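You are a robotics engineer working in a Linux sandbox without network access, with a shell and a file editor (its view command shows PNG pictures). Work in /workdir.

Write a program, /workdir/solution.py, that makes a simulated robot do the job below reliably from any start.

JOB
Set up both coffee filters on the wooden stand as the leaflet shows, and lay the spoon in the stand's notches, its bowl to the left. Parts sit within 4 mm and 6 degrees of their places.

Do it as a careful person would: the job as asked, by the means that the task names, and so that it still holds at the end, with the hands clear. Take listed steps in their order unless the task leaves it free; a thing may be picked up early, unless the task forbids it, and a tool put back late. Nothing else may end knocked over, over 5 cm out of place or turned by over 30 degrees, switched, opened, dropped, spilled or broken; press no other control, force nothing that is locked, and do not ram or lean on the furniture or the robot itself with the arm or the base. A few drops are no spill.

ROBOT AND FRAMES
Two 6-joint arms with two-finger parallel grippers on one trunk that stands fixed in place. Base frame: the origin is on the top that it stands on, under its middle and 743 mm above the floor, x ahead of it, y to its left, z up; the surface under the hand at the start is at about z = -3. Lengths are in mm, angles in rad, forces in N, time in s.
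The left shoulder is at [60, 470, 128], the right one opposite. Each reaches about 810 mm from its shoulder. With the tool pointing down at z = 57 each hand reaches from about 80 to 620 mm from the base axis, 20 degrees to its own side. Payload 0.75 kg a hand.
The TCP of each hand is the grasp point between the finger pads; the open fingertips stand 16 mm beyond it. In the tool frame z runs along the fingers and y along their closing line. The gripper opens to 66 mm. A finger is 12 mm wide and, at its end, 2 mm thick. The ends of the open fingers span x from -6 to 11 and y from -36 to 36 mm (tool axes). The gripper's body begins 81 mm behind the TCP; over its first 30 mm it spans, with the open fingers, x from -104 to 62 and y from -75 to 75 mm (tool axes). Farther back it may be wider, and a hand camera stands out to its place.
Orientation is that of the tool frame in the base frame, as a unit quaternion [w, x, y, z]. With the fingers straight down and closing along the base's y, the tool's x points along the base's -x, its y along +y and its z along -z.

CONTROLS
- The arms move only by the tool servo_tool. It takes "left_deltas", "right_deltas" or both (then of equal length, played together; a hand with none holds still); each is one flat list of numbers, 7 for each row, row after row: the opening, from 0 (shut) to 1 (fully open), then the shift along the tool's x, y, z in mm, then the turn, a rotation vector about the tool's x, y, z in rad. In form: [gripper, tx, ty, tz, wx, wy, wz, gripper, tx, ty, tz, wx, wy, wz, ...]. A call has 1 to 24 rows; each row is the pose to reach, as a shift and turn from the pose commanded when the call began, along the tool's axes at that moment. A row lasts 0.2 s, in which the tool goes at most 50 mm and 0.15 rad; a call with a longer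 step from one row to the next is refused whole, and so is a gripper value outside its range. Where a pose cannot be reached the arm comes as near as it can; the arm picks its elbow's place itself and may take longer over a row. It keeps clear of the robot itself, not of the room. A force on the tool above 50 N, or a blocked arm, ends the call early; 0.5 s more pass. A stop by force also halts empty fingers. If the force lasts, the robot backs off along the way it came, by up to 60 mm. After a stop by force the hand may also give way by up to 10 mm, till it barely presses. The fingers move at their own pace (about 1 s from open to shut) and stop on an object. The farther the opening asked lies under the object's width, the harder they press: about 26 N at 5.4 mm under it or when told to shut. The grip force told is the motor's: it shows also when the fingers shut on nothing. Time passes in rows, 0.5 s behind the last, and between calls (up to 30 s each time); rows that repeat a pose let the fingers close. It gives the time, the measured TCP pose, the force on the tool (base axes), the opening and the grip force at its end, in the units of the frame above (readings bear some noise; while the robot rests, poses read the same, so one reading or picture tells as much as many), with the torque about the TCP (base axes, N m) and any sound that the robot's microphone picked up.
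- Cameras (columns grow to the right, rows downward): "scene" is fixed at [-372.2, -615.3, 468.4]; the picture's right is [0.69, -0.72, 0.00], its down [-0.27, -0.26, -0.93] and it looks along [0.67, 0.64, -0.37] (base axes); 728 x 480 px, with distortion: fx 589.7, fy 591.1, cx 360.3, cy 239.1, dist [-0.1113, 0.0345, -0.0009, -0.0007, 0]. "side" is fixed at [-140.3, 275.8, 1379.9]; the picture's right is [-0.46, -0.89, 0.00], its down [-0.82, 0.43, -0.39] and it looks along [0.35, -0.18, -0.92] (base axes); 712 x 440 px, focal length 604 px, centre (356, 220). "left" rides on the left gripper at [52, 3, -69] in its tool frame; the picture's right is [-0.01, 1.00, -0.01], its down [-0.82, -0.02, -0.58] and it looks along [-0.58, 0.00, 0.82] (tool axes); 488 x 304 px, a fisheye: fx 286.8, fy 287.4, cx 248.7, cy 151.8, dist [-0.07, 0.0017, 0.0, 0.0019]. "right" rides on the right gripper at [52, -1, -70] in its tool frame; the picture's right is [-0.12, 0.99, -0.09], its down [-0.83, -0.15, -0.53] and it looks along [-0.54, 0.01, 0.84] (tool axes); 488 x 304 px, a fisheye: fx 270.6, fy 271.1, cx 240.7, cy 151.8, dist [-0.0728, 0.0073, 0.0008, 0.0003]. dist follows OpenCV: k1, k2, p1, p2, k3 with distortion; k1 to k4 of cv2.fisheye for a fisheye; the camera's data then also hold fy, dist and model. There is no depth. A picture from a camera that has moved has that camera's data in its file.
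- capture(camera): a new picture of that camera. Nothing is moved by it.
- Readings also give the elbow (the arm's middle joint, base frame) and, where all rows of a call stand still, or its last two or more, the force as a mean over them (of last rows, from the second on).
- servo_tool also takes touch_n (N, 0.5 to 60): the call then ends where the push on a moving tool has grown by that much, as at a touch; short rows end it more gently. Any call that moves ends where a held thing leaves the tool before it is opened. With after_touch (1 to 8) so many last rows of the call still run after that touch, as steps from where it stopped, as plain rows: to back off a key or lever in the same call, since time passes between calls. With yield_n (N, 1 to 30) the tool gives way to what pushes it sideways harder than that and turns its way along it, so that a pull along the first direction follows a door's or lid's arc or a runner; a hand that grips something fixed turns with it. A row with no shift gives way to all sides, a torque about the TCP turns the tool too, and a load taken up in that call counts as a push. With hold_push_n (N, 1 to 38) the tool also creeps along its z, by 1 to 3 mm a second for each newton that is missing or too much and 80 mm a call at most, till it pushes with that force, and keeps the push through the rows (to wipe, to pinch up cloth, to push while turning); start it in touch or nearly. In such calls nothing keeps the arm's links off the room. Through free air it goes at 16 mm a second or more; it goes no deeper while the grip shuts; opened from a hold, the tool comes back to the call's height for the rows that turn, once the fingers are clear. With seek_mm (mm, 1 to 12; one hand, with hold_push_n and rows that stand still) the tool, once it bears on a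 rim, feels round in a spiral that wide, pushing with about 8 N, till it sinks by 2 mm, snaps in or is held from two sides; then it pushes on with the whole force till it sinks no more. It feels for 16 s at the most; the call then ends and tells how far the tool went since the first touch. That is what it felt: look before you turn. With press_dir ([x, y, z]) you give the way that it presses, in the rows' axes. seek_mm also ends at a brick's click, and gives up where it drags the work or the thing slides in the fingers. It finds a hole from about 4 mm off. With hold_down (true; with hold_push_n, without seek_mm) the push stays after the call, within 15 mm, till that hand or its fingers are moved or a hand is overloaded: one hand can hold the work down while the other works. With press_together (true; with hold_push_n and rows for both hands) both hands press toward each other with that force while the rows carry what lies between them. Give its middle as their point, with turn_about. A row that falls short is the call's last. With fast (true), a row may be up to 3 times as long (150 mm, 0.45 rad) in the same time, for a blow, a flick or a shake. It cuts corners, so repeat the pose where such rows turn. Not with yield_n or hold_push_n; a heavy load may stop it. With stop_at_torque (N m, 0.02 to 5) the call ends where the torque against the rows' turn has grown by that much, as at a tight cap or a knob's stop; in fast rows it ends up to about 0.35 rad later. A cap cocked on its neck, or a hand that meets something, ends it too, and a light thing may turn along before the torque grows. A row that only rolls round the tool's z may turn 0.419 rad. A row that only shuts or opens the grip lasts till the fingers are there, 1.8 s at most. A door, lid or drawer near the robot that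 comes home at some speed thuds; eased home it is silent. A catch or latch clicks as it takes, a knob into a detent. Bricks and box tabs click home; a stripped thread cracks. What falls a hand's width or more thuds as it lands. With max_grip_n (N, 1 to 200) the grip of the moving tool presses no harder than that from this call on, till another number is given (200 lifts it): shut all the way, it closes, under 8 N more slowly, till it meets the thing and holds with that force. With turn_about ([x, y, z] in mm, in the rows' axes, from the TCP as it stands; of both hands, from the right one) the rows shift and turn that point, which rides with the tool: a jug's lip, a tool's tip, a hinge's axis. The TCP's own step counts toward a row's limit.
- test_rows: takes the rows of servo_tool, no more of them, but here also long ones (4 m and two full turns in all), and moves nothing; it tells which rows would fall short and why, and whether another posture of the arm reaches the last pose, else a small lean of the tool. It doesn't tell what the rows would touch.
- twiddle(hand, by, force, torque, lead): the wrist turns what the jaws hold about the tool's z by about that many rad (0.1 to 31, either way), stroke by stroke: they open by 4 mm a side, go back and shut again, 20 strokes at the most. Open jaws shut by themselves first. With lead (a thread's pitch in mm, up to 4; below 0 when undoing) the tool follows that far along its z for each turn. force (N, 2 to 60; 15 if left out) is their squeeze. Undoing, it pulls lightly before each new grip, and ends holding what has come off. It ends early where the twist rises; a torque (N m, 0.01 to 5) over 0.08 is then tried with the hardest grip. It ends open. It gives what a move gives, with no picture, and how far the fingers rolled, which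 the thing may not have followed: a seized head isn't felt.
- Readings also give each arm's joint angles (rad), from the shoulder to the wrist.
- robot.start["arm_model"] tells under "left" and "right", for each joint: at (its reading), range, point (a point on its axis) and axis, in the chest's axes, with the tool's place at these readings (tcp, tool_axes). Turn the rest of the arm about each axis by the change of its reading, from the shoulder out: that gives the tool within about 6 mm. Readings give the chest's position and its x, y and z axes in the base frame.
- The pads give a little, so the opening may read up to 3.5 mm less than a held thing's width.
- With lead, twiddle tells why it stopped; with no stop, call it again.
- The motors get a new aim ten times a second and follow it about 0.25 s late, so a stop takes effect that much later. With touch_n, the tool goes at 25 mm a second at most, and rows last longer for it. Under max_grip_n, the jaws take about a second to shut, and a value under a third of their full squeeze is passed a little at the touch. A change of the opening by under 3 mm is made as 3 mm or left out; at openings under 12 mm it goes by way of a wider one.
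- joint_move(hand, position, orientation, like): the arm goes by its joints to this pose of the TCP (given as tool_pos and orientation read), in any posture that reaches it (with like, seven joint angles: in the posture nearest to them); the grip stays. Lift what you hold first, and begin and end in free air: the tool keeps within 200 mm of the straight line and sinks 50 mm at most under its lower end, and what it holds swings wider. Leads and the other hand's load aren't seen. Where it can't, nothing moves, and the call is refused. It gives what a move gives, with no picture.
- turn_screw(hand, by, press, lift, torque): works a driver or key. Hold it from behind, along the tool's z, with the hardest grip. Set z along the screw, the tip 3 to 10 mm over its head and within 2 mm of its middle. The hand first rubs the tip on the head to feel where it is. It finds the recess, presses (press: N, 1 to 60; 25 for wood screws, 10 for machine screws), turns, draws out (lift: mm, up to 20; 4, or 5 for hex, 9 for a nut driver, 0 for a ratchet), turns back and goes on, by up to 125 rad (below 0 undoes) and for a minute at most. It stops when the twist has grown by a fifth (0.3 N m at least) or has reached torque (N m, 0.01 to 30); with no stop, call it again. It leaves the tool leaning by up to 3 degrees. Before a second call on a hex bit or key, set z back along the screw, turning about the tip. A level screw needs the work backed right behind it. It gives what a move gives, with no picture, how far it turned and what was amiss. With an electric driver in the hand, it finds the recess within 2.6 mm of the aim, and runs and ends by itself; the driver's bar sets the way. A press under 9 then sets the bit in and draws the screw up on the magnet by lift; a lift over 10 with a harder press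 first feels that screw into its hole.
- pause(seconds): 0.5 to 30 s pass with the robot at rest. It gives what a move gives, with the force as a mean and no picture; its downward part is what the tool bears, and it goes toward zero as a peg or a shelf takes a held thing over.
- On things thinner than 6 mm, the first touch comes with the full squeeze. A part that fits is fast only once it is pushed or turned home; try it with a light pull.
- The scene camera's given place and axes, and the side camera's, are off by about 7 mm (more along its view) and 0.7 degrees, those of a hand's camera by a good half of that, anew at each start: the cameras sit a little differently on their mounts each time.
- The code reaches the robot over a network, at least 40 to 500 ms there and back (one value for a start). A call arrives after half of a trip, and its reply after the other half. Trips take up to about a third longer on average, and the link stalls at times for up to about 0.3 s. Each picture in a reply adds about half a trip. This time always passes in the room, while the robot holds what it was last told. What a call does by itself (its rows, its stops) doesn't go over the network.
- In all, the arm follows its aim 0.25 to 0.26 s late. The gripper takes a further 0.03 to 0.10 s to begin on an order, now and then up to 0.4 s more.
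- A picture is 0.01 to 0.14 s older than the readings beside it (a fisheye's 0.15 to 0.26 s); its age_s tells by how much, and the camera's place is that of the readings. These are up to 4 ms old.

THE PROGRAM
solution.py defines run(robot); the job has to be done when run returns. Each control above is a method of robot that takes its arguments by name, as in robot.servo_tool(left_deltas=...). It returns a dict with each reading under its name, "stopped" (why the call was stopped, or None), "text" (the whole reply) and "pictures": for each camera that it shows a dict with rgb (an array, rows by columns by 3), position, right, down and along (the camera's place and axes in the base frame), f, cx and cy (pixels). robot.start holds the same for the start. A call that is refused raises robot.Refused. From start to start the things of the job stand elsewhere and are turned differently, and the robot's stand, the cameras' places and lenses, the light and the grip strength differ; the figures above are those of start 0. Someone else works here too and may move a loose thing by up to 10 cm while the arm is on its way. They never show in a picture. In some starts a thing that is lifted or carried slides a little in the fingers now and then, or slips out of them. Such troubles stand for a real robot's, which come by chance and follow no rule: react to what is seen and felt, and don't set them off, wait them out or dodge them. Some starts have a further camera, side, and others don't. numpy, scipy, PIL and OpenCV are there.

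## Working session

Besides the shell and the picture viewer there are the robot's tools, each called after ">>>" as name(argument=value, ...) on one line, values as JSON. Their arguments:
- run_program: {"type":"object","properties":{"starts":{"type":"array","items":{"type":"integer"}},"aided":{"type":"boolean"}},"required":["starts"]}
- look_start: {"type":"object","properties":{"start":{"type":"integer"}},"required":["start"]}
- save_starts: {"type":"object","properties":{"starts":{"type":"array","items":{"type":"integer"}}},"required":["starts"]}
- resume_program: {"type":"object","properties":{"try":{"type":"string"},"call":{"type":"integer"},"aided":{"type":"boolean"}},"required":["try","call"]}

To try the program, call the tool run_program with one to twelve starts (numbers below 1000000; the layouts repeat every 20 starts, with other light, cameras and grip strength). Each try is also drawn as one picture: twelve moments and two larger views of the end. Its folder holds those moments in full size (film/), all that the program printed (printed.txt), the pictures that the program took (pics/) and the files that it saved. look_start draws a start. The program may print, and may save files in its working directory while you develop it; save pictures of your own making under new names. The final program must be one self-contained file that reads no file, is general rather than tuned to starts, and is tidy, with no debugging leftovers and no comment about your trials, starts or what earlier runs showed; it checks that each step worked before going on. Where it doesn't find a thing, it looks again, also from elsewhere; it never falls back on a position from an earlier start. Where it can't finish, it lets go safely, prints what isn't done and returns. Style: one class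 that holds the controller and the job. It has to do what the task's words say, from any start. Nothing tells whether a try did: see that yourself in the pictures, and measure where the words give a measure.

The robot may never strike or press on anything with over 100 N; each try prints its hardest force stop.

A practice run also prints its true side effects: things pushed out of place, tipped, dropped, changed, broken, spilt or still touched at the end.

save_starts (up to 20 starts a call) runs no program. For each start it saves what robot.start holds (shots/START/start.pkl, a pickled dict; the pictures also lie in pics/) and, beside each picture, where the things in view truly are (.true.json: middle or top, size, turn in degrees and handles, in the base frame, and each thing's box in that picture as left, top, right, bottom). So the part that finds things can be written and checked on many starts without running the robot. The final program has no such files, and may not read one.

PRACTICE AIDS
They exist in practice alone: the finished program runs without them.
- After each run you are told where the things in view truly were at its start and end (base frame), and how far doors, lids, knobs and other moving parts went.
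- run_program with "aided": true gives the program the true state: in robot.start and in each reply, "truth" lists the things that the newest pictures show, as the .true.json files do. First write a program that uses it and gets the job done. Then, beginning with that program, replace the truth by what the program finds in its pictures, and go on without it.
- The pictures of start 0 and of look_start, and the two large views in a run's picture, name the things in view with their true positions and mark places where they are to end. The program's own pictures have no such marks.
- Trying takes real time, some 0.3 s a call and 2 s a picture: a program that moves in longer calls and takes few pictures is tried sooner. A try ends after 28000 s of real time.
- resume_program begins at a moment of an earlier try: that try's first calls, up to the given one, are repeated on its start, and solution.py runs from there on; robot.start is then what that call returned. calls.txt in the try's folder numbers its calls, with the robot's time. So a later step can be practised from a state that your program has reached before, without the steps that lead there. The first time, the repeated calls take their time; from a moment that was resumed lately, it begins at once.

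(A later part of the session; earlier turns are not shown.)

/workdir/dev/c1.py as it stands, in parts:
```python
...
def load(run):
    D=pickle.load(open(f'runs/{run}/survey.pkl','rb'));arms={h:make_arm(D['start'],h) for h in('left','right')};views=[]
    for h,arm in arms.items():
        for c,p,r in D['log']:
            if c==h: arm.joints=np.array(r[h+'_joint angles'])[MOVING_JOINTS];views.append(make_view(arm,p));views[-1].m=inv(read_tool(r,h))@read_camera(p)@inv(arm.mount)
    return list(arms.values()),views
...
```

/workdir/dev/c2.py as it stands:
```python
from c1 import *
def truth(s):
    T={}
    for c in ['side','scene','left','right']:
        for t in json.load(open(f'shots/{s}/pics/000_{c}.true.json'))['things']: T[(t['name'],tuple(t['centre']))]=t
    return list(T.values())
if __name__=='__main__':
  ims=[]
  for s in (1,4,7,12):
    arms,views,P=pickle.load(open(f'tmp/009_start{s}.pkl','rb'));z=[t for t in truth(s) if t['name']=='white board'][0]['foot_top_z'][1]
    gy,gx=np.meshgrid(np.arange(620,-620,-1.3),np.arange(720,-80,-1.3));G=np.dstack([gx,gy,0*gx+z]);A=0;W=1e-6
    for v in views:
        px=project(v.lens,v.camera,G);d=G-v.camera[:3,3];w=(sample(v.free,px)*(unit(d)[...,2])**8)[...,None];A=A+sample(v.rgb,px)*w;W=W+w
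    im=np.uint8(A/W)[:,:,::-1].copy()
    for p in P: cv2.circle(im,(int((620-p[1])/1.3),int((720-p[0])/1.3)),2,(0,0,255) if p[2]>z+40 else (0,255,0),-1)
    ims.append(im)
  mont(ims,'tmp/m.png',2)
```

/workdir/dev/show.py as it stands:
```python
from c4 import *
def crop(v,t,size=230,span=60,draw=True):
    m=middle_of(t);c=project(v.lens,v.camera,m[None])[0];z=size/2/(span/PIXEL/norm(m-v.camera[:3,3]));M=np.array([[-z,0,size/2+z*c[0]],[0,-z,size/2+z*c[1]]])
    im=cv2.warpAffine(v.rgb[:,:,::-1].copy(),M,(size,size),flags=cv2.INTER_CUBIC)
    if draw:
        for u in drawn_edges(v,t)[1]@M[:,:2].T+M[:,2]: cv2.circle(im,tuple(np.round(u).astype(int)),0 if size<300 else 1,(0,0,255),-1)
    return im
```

```bash
cd /workdir && cat src/50_plan.py src/70_ctl.py; cat dev/hook1.py
```

```text
# ---------------------------------------------------------------- planning

def hand_points(width):
    """Points all over the hand, in the tool's frame."""
    cuts = finger_corners(width)
    cuts = np.concatenate([cuts, (cuts[:, :3] + cuts[:, 1:4]) / 2], 1)
    parts = [cuts, (cuts[:, :, :2] + cuts[:, :, 2:]) / 2]
    for box in HAND:
        parts.append(np.stack(np.meshgrid(*[np.linspace(a, b, (b - a) // 25 + 2) for a, b in box]), -1))
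    return np.vstack([part.reshape(-1, 3) for part in parts])


def strain(arm, tools, rise):
    """How awkward each pose is for the arm, also that much higher; infinite out of reach."""
    tools = np.stack([tools, moved(tools, rise * Z)])
    joints, room = joints_for(arm, tools)
    cost = ((np.maximum(62 * DEG - joints[..., 2], 0) / (9 * DEG)) ** 2 + (joints[..., 3] / (25 * DEG)) ** 2
            + (joints[..., 5] / (150 * DEG)) ** 4)
    return np.where((room > 0.02) & (np.abs(to_polar(arm, tools)[..., 3]) < 172 * DEG), cost, np.inf).max(0)


def crowding(tools, width, things, wish=12.0, least=1.0):
    """How tight it is for the hand to come down to each pose; infinite where it would touch."""
    points = transform(tools, hand_points(width))
    gap = np.min([gap_to(things, points + rise * Z) for rise in (0, 7, 20, 45)], 0)
    return np.where(gap > least, 9 * np.maximum(1 - gap / wish, 0) ** 2, np.inf)


def grasps(part):
    """The ways to hold a part, as tool poses in its frame."""
    turns = (0, np.pi) if any(part.kind.grip[:2]) else (0,)
    return np.array([pose(turn * Z, part.scale * np.array(part.kind.grip) + 3 * abs(np.sin(lean)) * Z)
                     @ pose(lean * Y) @ TOOL_DOWN @ pose(shift=-FINGERTIP)
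                     for turn in turns for lean in np.arange(-35, 36, 7) * DEG])


def open_width(part):
    return min(part.kind.gape, FULL_OPENING)


def release_width(part):
    return np.clip(part.scale * part.kind.width + (7 if part.kind in (DISC, SPOON) else 12), 13, FULL_OPENING)


def grip_depth(part):
    """How far the fingertips reach down past the part's top."""
    return (transform(part.frame, part.scale * part.kind.hull)[:, 2].max()
            - transform(part.frame, part.scale * part.kind.grip[2] * Z[None])[0, 2]
            + np.sin(tilt_of(part.frame)) * abs(part.kind.grip[1]))


def pick_options(arm, part, holds, things):
    """For each hold the best tool pose to take the part, and its cost."""
    tools = part.frame @ (HEADINGS if part.kind.round else HEADINGS[:1]) @ holds[:, None]
    costs = (strain(arm, tools, grip_depth(part) + HOVER) + crowding(tools, open_width(part), things)
             + crowding(tools, open_width(part), [part], 2.5, 0.3) / 3)
    return tools[np.arange(len(holds)), costs.argmin(1)], costs.min(1)


def place_options(arm, part, holds, seat, things):
    """For each hold the best pose of the part on its seat, and its cost.

    A round part may face any way; the spoon may be let go rolled a little, and falls flat.
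    """
    rolls = np.array([0, 8, 15, 20, 25, 30] if part.kind is SPOON else [0]) * DEG
    frames = seat @ (HEADINGS if part.kind.round else about(5 * Z, pose(rolls[:, None] * X)))
    tools = frames @ holds[:, None]
    costs = (strain(arm, tools, part.kind.sink + HOVER) + (1 + tools[..., 2, 2]) * 15
             + crowding(tools, release_width(part), things, 5 if part.kind is DISC else 8))
    return frames[costs.argmin(1)], costs.min(1)


def plan_move(arms, part, seat, things):
    """The arm and grasp that best take the part to the seat."""
    holds, plans = grasps(part), []
    for arm in arms:
        tools, costs = pick_options(arm, part, holds, things)
        if np.isfinite(costs).any():
            costs = costs + place_options(arm, part, holds, seat, things)[1]
        plans.append(Record(arm=arm, hold=inv(part.frame) @ tools[costs.argmin()], cost=costs.min()))
    return min(plans, key=lambda plan: plan.cost)


def viewpoint(arm, thing, things, like, unlike=()):
    """A tool pose for a close look at the thing: turned like one pose, and from elsewhere than some views."""
    leans = pose(np.arange(-36, 37, 12)[:, None] * DEG * Y)
    ahead = np.array([[15, 0, -80], [25, 0, -115], [35, 0, -160]]) * (1.6 if thing.kind is STAND else 1)
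    tools = (pose(shift=middle_of(thing)) @ HEADINGS @ leans[:, None] @ TOOL_DOWN @ pose(shift=ahead)[:, None, None])
    sight = (tools @ arm.mount)[..., :3, 3] - middle_of(thing)
    path = middle_of(thing) + sight[..., None, :] * np.linspace(0.3, 1, 8)[:, None]
    costs = (strain(arm, tools, 0) + crowding(tools, FULL_OPENING, things + [thing], 25, 10)
             + 8 * (1 - unit(sight)[..., 2]) + norm(sight, axis=-1) / 30 + 4 * (gap_to(things, path) < 8)
             + norm(turn_of(tools @ inv(like)), axis=-1) / 2)
    for view in unlike:
        costs += 12 * np.maximum(1 - norm(unit(sight) - unit(view.camera[:3, 3] - middle_of(thing)), axis=-1) / 0.8, 0)
    if not np.isfinite(costs.min()):
        raise RuntimeError(f"the {thing.kind.name} cannot be looked at")
    return tools[np.unravel_index(costs.argmin(), costs.shape)]


def sweep(arm, first, last, pull=0.0):
    """Tool poses round the shoulder between two poses, drawn in by pull and where the arm is short."""
    share = np.linspace(0, 1, 25)[:, None]
    polar = (1 - share) * to_polar(arm, first) + share * to_polar(arm, last)
    polar[:, 1] -= pull * np.sin(np.pi * share[:, 0])
    wrist = from_polar(arm, polar)[:, :3] @ (0, 0, -200, 1) - arm.points[1]
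    polar[:, 1] -= np.maximum(norm(wrist[:, :2], axis=1) - np.sqrt(np.maximum(594 ** 2 - wrist[:, 2] ** 2, 0)), 0)
    return from_polar(arm, polar)


def plan_route(arm, goal, points, things):
    """Three legs, up, across and down, that keep the points clear of the things."""
    start, best, least = tool_at(arm, arm.joints), None, np.inf
    for lift, pull in sorted(product((0, 20, 45, 75, 110, 150), (0, 60, 130)), key=sum):
        if lift + pull >= least:
            break
        top = max(start[2, 3], goal[2, 3]) + lift
        high = [moved(tool, (top - tool[2, 3]) * Z) for tool in (start, goal)]
        legs = np.array([sweep(arm, start, high[0]), sweep(arm, *high, pull), sweep(arm, high[1], goal)])
        gaps = gap_to(things, transform(legs, points))
        cost = lift + pull + 2 * ((25 - gaps.min(1)) ** 2).sum() + 0.2 * ((25 - gaps[1]) ** 2).sum()
        if cost < least and min(gaps[0, -1], gaps[1:].min()) > 0 and joints_for(arm, legs)[1].min() > -0.04:
            best, least = legs, cost
    if best is None:
        raise RuntimeError("there is no free way for the hand")
    return best


def timed(arm, tools, pace):
    """Joint rows along the poses, easing in and out, at most pace mm a row."""
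    joints = joints_for(arm, tools)[0]
    stretch = np.abs(np.diff(joints[:, 2])) / np.sin(np.clip(joints[1:, 2] - 0.2, 0.2, np.pi / 2))
    steps = np.max([norm(np.diff(tools[:, :3, 3], axis=0), axis=1), 300 * stretch,
                    330 * norm(turn_of(tools[1:] @ inv(tools[:-1])), axis=1)], 0)
    gone = np.r_[0, np.cumsum(steps)]
    rows = int(np.ceil(gone[-1] / pace * np.pi / 2 + min(gone[-1] / 10, 2)))
    marks = gone[-1] * (1 - np.cos(np.linspace(0, np.pi, rows + 1)[1:])) / 2
    return np.transpose([np.interp(marks, gone, column) for column in joints.T])


class CoffeeSetter:
    """The controller of both arms and the job."""

    def __init__(self, robot):
        self.robot = robot
        self.arms = [make_arm(robot.start, name) for name in ("left", "right")]

    # ------------------------------------------------------------ controller

    def send(self, arm, steps, **options):
        """Shift the joints' command by each row of steps; tell whether all were played."""
        before, done = arm.joints, np.zeros(6)
        for first in range(0, len(steps), 20):
            chunk = steps[first:first + 20]
            deltas = (inv(forward(arm, before + arm.lead + done)[0])
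                      @ forward(arm, before + arm.lead + chunk)[0])
            rows = np.c_[np.full(len(chunk), arm.opening), deltas[:, :3, 3], turn_of(deltas)]
            reply = self.robot.servo_tool(**{arm.name + "_deltas": rows.ravel().tolist()}, **options)
            arm.joints = backward(arm, read_tool(reply, arm.name),
                                  np.array(reply[arm.name + "_joint angles"])[MOVING_JOINTS])[0]
            arm.width, done = reply[arm.name + "_gripper_width"], chunk[-1]
            if reply["stopped"]:
                arm.lead = np.zeros(6)
                return False
        went = arm.joints - before
        slid = np.abs(went) > np.maximum(0.4 * JOINT_PLAY, 0.4 * np.abs(done))
        arm.lead = np.clip(arm.lead + done - went, -JOINT_PLAY, JOINT_PLAY)
        return True

    def follow(self, arm, path, rest=1):
        """Run along joint waypoints, leading each joint by its friction."""
        start, lead, steps = arm.joints, arm.lead, []
        for previous, joints in zip([start, *path], path):
            lead = np.clip(lead + 3 * (joints - previous), -JOINT_PLAY, JOINT_PLAY)
            steps.append(joints - start + lead - arm.lead)
        finished = self.send(arm, np.array(steps + steps[-1:] * rest))
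        if finished:
            arm.lead = lead
        return finished

    def nudge(self, arm, step):
        """Try a small step of the joints, taking up their slack without overshooting."""
        way, before = np.sign(step), arm.joints
        slack = 0.5 * (JOINT_PLAY - way * arm.lead) + 0.2 * JOINT_PLAY * arm.stuck
        finished = self.send(arm, np.tile(step + way * slack, (2, 1)))
        went = (arm.joints - before) * way
        arm.stuck = went < 0.4 * np.abs(step)
        arm.lead = np.where(went > 0.3 * JOINT_PLAY, way * JOINT_PLAY, arm.lead)
        return finished

    def settle(self, arm, goal, point, within=0.4, height=1.5):
        """Bring a point of the tool to its place; tell how far aside it stays."""
        wanted = joints_for(arm, goal)[0]
        arm.stuck[:] = False
        for _ in range(20):
            tool = tool_at(arm, arm.joints)
            error = ((goal - tool) @ np.r_[point, 1])[:3]
            step = wanted - arm.joints
            if np.abs(step[[2, 3, 5]]).max() > 0.7 * DEG:
                step[np.abs(step) < 0.2 * DEG] = 0
            elif norm(error[:2]) < within and abs(error[2]) < height:
                break
            else:
                # Waist, shoulder and wrist suffice for a point; friction holds the rest still.
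                jacobian = forward(arm, arm.joints + arm.errors[:6])[1][:, [0, 1, 4]]
                levers = jacobian[3:] + np.cross(jacobian[:3].T, tool[:3, :3] @ point).T
                turns = np.linalg.solve(levers, error)
                needed = np.abs(turns) * norm(levers, axis=0) / (within, height, within)
                active = needed >= min(0.65, needed.max())
                weight = np.array([1, 1, within / height / 3])
                step = np.zeros(6)
                step[np.array([0, 1, 4])[active]] = np.linalg.lstsq(
                    levers[:, active] * weight[:, None], error * weight, rcond=None)[0]
            self.nudge(arm, np.clip(step, -2 * DEG, 2 * DEG))
        return norm(((goal - tool_at(arm, arm.joints)) @ np.r_[point, 1])[:2])

    def swing(self, arm, goal, pace=40, rest=1):
        """Move round the shoulder to a tool pose."""
        first, last = to_polar(arm, tool_at(arm, arm.joints)), to_polar(arm, goal)
        change = np.abs(last - first)
        length = norm([change[0] * max(first[1], last[1]), change[1], change[2]])
        rows = int(max(length / pace, (change[0] + norm(change[3:])) / 0.115) * np.pi / 2) + 2
        share = (1 - np.cos(np.linspace(0, np.pi, rows + 1)[1:, None])) / 2
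        path, room = joints_for(arm, from_polar(arm, first + share * (last - first)))
        if room.min() < -0.04:
            return False
        return self.follow(arm, path, rest)

    def look(self, arm):
        return make_view(arm, self.robot.capture(camera=arm.name)["pictures"][arm.name])

    def station(self, arm, angle, distance, height, twist, pitch):
        mirror = -arm.side * DEG
        return from_polar(arm, [angle * mirror, distance, height, twist * mirror, 0, pitch * DEG])

    def park(self, arm):
        self.swing(arm, self.station(arm, 0, 280, 280, 30, 0))

    def survey(self):
        views = []
        self.park(self.arms[1])
        for arm in self.arms:
            for station in SURVEY:
                if self.swing(arm, self.station(arm, *station), rest=4):
                    views.append(self.look(arm))
                else: print('failed',station)
            self.park(arm)
        return views

import pickle
def run(robot):
    c=CoffeeSetter(robot); log=[]
    cap=robot.capture; sv=robot.servo_tool; n=[0]; last=[None]
    class R:
        start=robot.start; Refused=robot.Refused
        def capture(s,camera):
            r=cap(camera=camera); log.append((camera,r['pictures'][camera],last[0])); return r
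        def servo_tool(s,**k):
            n[0]+=1; r=sv(**k); last[0]=r
            if r['stopped']: print('STOP',r['stopped'])
            return r
    c.robot=R()
    c.survey()
    pickle.dump(dict(start=robot.start,log=log),open('survey.pkl','wb'))
    rng=np.random.default_rng(0);out=[]
    for arm in c.arms:
        for k in range(4):
            g=c.station(arm,rng.uniform(62,66),rng.uniform(300,560),rng.uniform(140,190),rng.uniform(-30,30),-20)
            c.swing(arm,moved(g,30*Z));c.swing(arm,g,pace=15,rest=2)
            e0=(g-tool_at(arm,arm.joints))[:3,3];n[0]=0
            e=c.settle(arm,g,np.array([0,0,50.]));out.append(f'{norm(e0[:2]):.1f}/{e0[2]:.0f}:{n[0]}'+(f'!{e:.1f}' if e>.4 else ''))
        c.park(arm)
    print(' '.join(out))
```

```bash
cd /workdir && ls -t dev | head -30 | tr '\n' ' '; echo; cat $(ls -t dev/hook*.py | head -1); cat dev/design.py dev/c3.py | head -60; ls runs/017*; python3 -c "
import json;d=json.load(open('shots/0/pics/000_scene.true.json'));print(type(d));print(json.dumps(d)[:900])"
```

```text
design.py c4.py show.py hook5.py hook4.py hook3.py hook2.py c3.py c2.py c1.py hook1.py fing.py ev.py a4.py plot.py e4.py fg2.py fitgeo.py v3.py v2.py geo.py v1.py e3.py ba0.py a1.py e2.py base1.py mont.py e1.py base0.py 

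import pickle
def run(robot):
    c=CoffeeSetter(robot);log=[];c.park(c.arms[1]);rng=np.random.default_rng(1);pt=np.array([0,0,40.])
    def cart(arm,d):
        t=forward(arm,arm.joints)[0];s=d@t[:3,:3]
        r=robot.servo_tool(**{arm.name+'_deltas':[1,*s,0,0,0]*2});b=arm.joints
        dq=np.linalg.solve(forward(arm,b)[1],np.r_[0,0,0,d])
        arm.joints=backward(arm,read_tool(r,arm.name),b)[0];arm.lead=np.clip(arm.lead+dq-(arm.joints-b),-JOINT_PLAY,JOINT_PLAY)
    for arm in c.arms:
        w=joints_for(arm,c.station(arm,20,350,280,0,0))[0];c.follow(arm,np.linspace(arm.joints,w,30)[1:])
        for r,z,p in((565,110,-22),(450,70,0),(500,90,-10),(590,90,-30)):
          for var in 'DEF':
            g=c.station(arm,rng.uniform(18,22),r,z+80,rng.uniform(-30,30),p)
            c.swing(arm,c.station(arm,10,400,220,0,-10));c.swing(arm,moved(g,45*Z),pace=25);c.swing(arm,moved(g,25*Z),pace=10,rest=2);tr=[]
            err=lambda:((g-tool_at(arm,arm.joints))@np.r_[pt,1])[:3]
            for k in range(30):
                e=err();h=-e[2];a=norm(e[:2]);tr.append(e)
                if abs(h-10)<2 and a<.65: break
                J=forward(arm,arm.joints)[1];d=np.r_[0,0,0,.7*e[:2]*min(1,1.2/a),-np.clip(h-10,-2.5,2.5)];st=np.linalg.solve(J,d)
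                st[[1,2,4]]/=max(1,abs(J[5,2:]@st[2:])/2.5)
                if not c.send(arm,np.tile(st,(2,1))): print('stop')
            n=len(tr);J=forward(arm,arm.joints)[1];st=np.zeros(6);st[1]=-3/J[5,1];first=-arm.lead*(var!='E');first[1]=.7*(JOINT_PLAY[1]-arm.lead[1])
            if var=='F': c.send(arm,first+np.r_[1:5,4][:,None]*st);tr.append(err())
            else:
              for k in range(10):
                c.send(arm,np.tile(st+first*(k==0),(2,1)));tr.append(err())
                if tr[-1][2]>-1: break
            log.append((var,n,np.array(tr),arm.joints[2]/DEG))
        c.park(arm)
    pickle.dump(log,open('fr.pkl','wb'))
from show import *
arms,views,P=pickle.load(open(f'tmp/009_start0.pkl','rb'));arm=arms[1];v=views[20];arm.errors[:]=0
M=pose(-35*DEG*Y,(52,0,-70))@pose(90*DEG*Z);arm.mount=M;free=free_pixels(v).astype(np.float32);free=cv2.erode(free,np.ones((31,31)),borderValue=0)
gx,gy=np.meshgrid(np.arange(-60,620,15.),np.arange(-600,120,15.));P=np.dstack([gx,gy,0*gx+20])
W=(np.hypot(gx-60,gy+470)>110)&(np.hypot(gx,gy)>70)&~((gx<150)&(gy<-370))&~((gx>520)&(gy>-150))
W=W*np.where(gy>0,.3,1)*np.where((gy<-530)|(gx>560),.4,1)
obs=[Record(kind=LEAFLET,frame=pose(-90*DEG*Z,(345,y,0))@pose(-30*DEG*X),scale=1) for y in(-130,130)]+[Record(kind=ROOM,frame=pose(-90*DEG*Z,(335,0,0)),scale=1),Record(kind=TRUNK,frame=np.eye(4),scale=1.5),Record(kind=SHOULDER,frame=pose(shift=(60,-470,0)),scale=1.3)]
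C=np.array([(a*DEG,r,z,t*DEG,0,p*DEG) for a in range(0,81,10) for r in(220,260,300,340,380,420,460) for z in(180,230,280) for t in range(-120,121,30) for p in(-15,0,12,25)])
def rate(C):
    T=from_polar(arm,C);q,room=joints_for(arm,T);return T,(room>.08)&(q[:,2]>58*DEG)&(gap_to(obs,transform(T,hand_points(66)))>24)
def cover(T):
    cov=[]
    for t in T:
        c=t@M;d=P-c[:3,3];n=norm(d,axis=-1);cov.append(sample(free,project(v.lens,c,P))*np.minimum(1,300/n)*(-d[...,2]/n)*(-d[...,2]/n>.6))
    return np.array(cov,np.float32)
S=np.array([(a*DEG,r,z,t*DEG,0,p*DEG) for a,r,z,t,p in SURVEY]);TS,ok=rate(S);print([s for s,o in zip(SURVEY,ok) if not o])
def rep(c): tot=c.sum(0);print(np.percentile(tot[W>.9],[0,2,10,50]),np.percentile((c>0).sum(0)[W>.9],[0,2,10,50]))
rep(cover(TS));print([gap_to(obs,transform(sweep(arm,a,b),hand_points(66))).min().round().item() for a,b in zip(TS,TS[1:])])
if not ok.all():
    T,okc=rate(C);C,T=C[okc],T[okc];cov=cover(T);base=cover(TS[ok]);N=16-ok.sum();sel=[]
    f=lambda tot:((1-np.exp(-tot/.8))*W).sum((-1,-2))
    for k in range(N*4):
        if k>=N: sel.pop(0)
        sel.append(int(f(base.sum(0)+cov[sel].sum(0)+cov).argmax()))
    for s in sel: print((C[s]/[DEG,1,1,DEG,DEG,DEG]).round())
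    rep(np.r_[base,cov[sel]])
# fixtures on the scene pictures
ims=[]
for s in(4,7):
    p=pickle.load(open(f'shots/{s}/start.pkl','rb'))['pictures']['scene'];c=inv(read_camera(p));im=cv2.resize(p['rgb'][:,:,::-1],None,fx=1.3,fy=1.3)
    for k,o in((TRUNK,(0,0,0)),(SHOULDER,(60,-470,0)),(SHOULDER,(60,470,0))):
        u=cv2.projectPoints(k.hull+o,turn_of(c),c[:3,3],np.array([[p['f'],0,p['cx']],[0,p.get('fy',p['f']),p['cy']],[0,0,1]]),np.array(p.get('dist',[0.]*5)))[0][:,0]*1.3
        for r in u.reshape(-1,12,2,2)[:,:,1]: cv2.polylines(im,[np.int32(np.clip(r,-3000,3000))],True,(0,255,0))
    ims.append(im)
mont(ims,'tmp/m.png',2)
from c2 import *
NAME={'stand':'wooden coffee stand','glass':'coffee glass','plate':'filter plate','cup':'filter cup','press disc':'coffee press disc','lid':'filter lid','spoon':'coffee spoon'}
CEN={'stand':(0,0,12),'glass':(0,0,36),'plate':(0,0,9.5),'cup':(0,0,28),'press disc':(0,0,16),'lid':(0,0,12.5),'spoon':(-27.5,0,5)}
def centre(t): return transform(t.frame,np.array([CEN[t.kind.name]])*t.scale)[0]
def near(t,T,any=False):
    c=centre(t);b=min([u for u in T if any or u['name']==NAME[t.kind.name]],key=lambda u:norm(u['centre']-c));return b,c-b['centre']
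def sp(tilt,yaw,xy,z,s=1e-6): return np.array([tilt*DEG,tilt*DEG,yaw*DEG,xy,xy,z,s])+1e-6
if __name__=='__main__':
  for s in map(int,sys.argv[1:]):
    arms,views,P=pickle.load(open(f'tmp/009_start{s}.pkl','rb'));T=truth(s);t0=time.time()
    levels=cache(lambda h:level_field(views,h));C=[]
    for t in likely_places(STAND,levels,[4],[.95,1,1.05],2):
      for f in (0,np.pi):
        u=changed(t,frame=t.frame@pose(f*Z));vs=views_of(u,views,10);u=search(u,vs,sp(0,2,3,4,.02),250);u=fit(u,vs,sp(.5,2,4,4,.03),(3,2,2,1.5,1.2));u.score=agreement(u,vs)[0];C.append(u)
    st=max(C,key=lambda u:u.score);b,e=near(st,T)
    print(s,'stand',[(round(u.first,2).item(),round(u.score,2).item()) for u in C],e,f"{bearing(st.frame[:3,0])/DEG-b['yaw']:.1f} {st.scale*220-b['size'][0]:.1f} t{tilt_of(st.frame)/DEG:.2f} {time.time()-t0:.0f}s")
    z=st.frame[2,3]
    for k in STACK+[SPOON]:
        o=[]
        for t in likely_places(k,levels,[z-9,z] if k.round else [z+13],[st.scale],8 if k.round else 3):
            vs=views_of(t,views);u=search(t,vs,sp(11,0,5,4) if k.round else sp(1,3,3,3));u=fit(u,vs,sp(5,0 if k.round else 2,3,3),(2.5,2,1.5,1.2));b,e=near(u,T);ok=norm(e)<12
            o.append(f"{t.first*100:.0f}/{agreement(u,vs)[0]*100:.0f}"+(f"*({norm(e):.0f} t{tilt_of(u.frame)/DEG:.0f}/{b['tilt']})" if ok else near(u,T,1)[0]['name'].split()[-1][0]))
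        print('   ',k.name[:5],' '.join(o))
    print('   ',f'{time.time()-t0:.0f}s')
calls.txt
film
film.png
fr.pkl
pics
printed.txt
solution.py
<class 'dict'>
{"time_s": 0.0, "things": [{"name": "wooden coffee stand", "centre": [324.0, 5.0, 19.0], "size": [216.0, 128.0, 24.0], "yaw": -93.0, "tilt": 0, "foot_top_z": [7.0, 30.0], "box": [319, 249, 459, 320]}, {"name": "coffee glass", "centre": [145.0, 312.0, 37.0], "size": [57.0, 55.0, 71.0], "yaw": -16.0, "tilt": 14, "foot_top_z": [-6.0, 79.0], "box": [179, 229, 213, 272]}, {"name": "filter plate", "centre": [380.0, 204.0, 16.0], "size": [80.0, 80.0, 19.0], "yaw": 145.0, "tilt": 0, "foot_top_z": [7.0, 25.0], "box": [311, 232, 351, 250]}, {"name": "filter cup", "centre": [311.0, 311.0, 34.0], "size": [53.0, 52.0, 55.0], "yaw": 113.0, "tilt": 0, "foot_top_z": [7.0, 62.0], "box": [256, 212, 284, 246]}, {"name": "coffee press disc", "centre": [442.0, 418.0, 13.0], "size": [44.0, 44.0, 31.0], "yaw": -1.0, "tilt": 0, "foot_top_z": [-3.0, 28.0], "box": [283, 204, 297, 221]}, {"name": "filter lid", "ce
```

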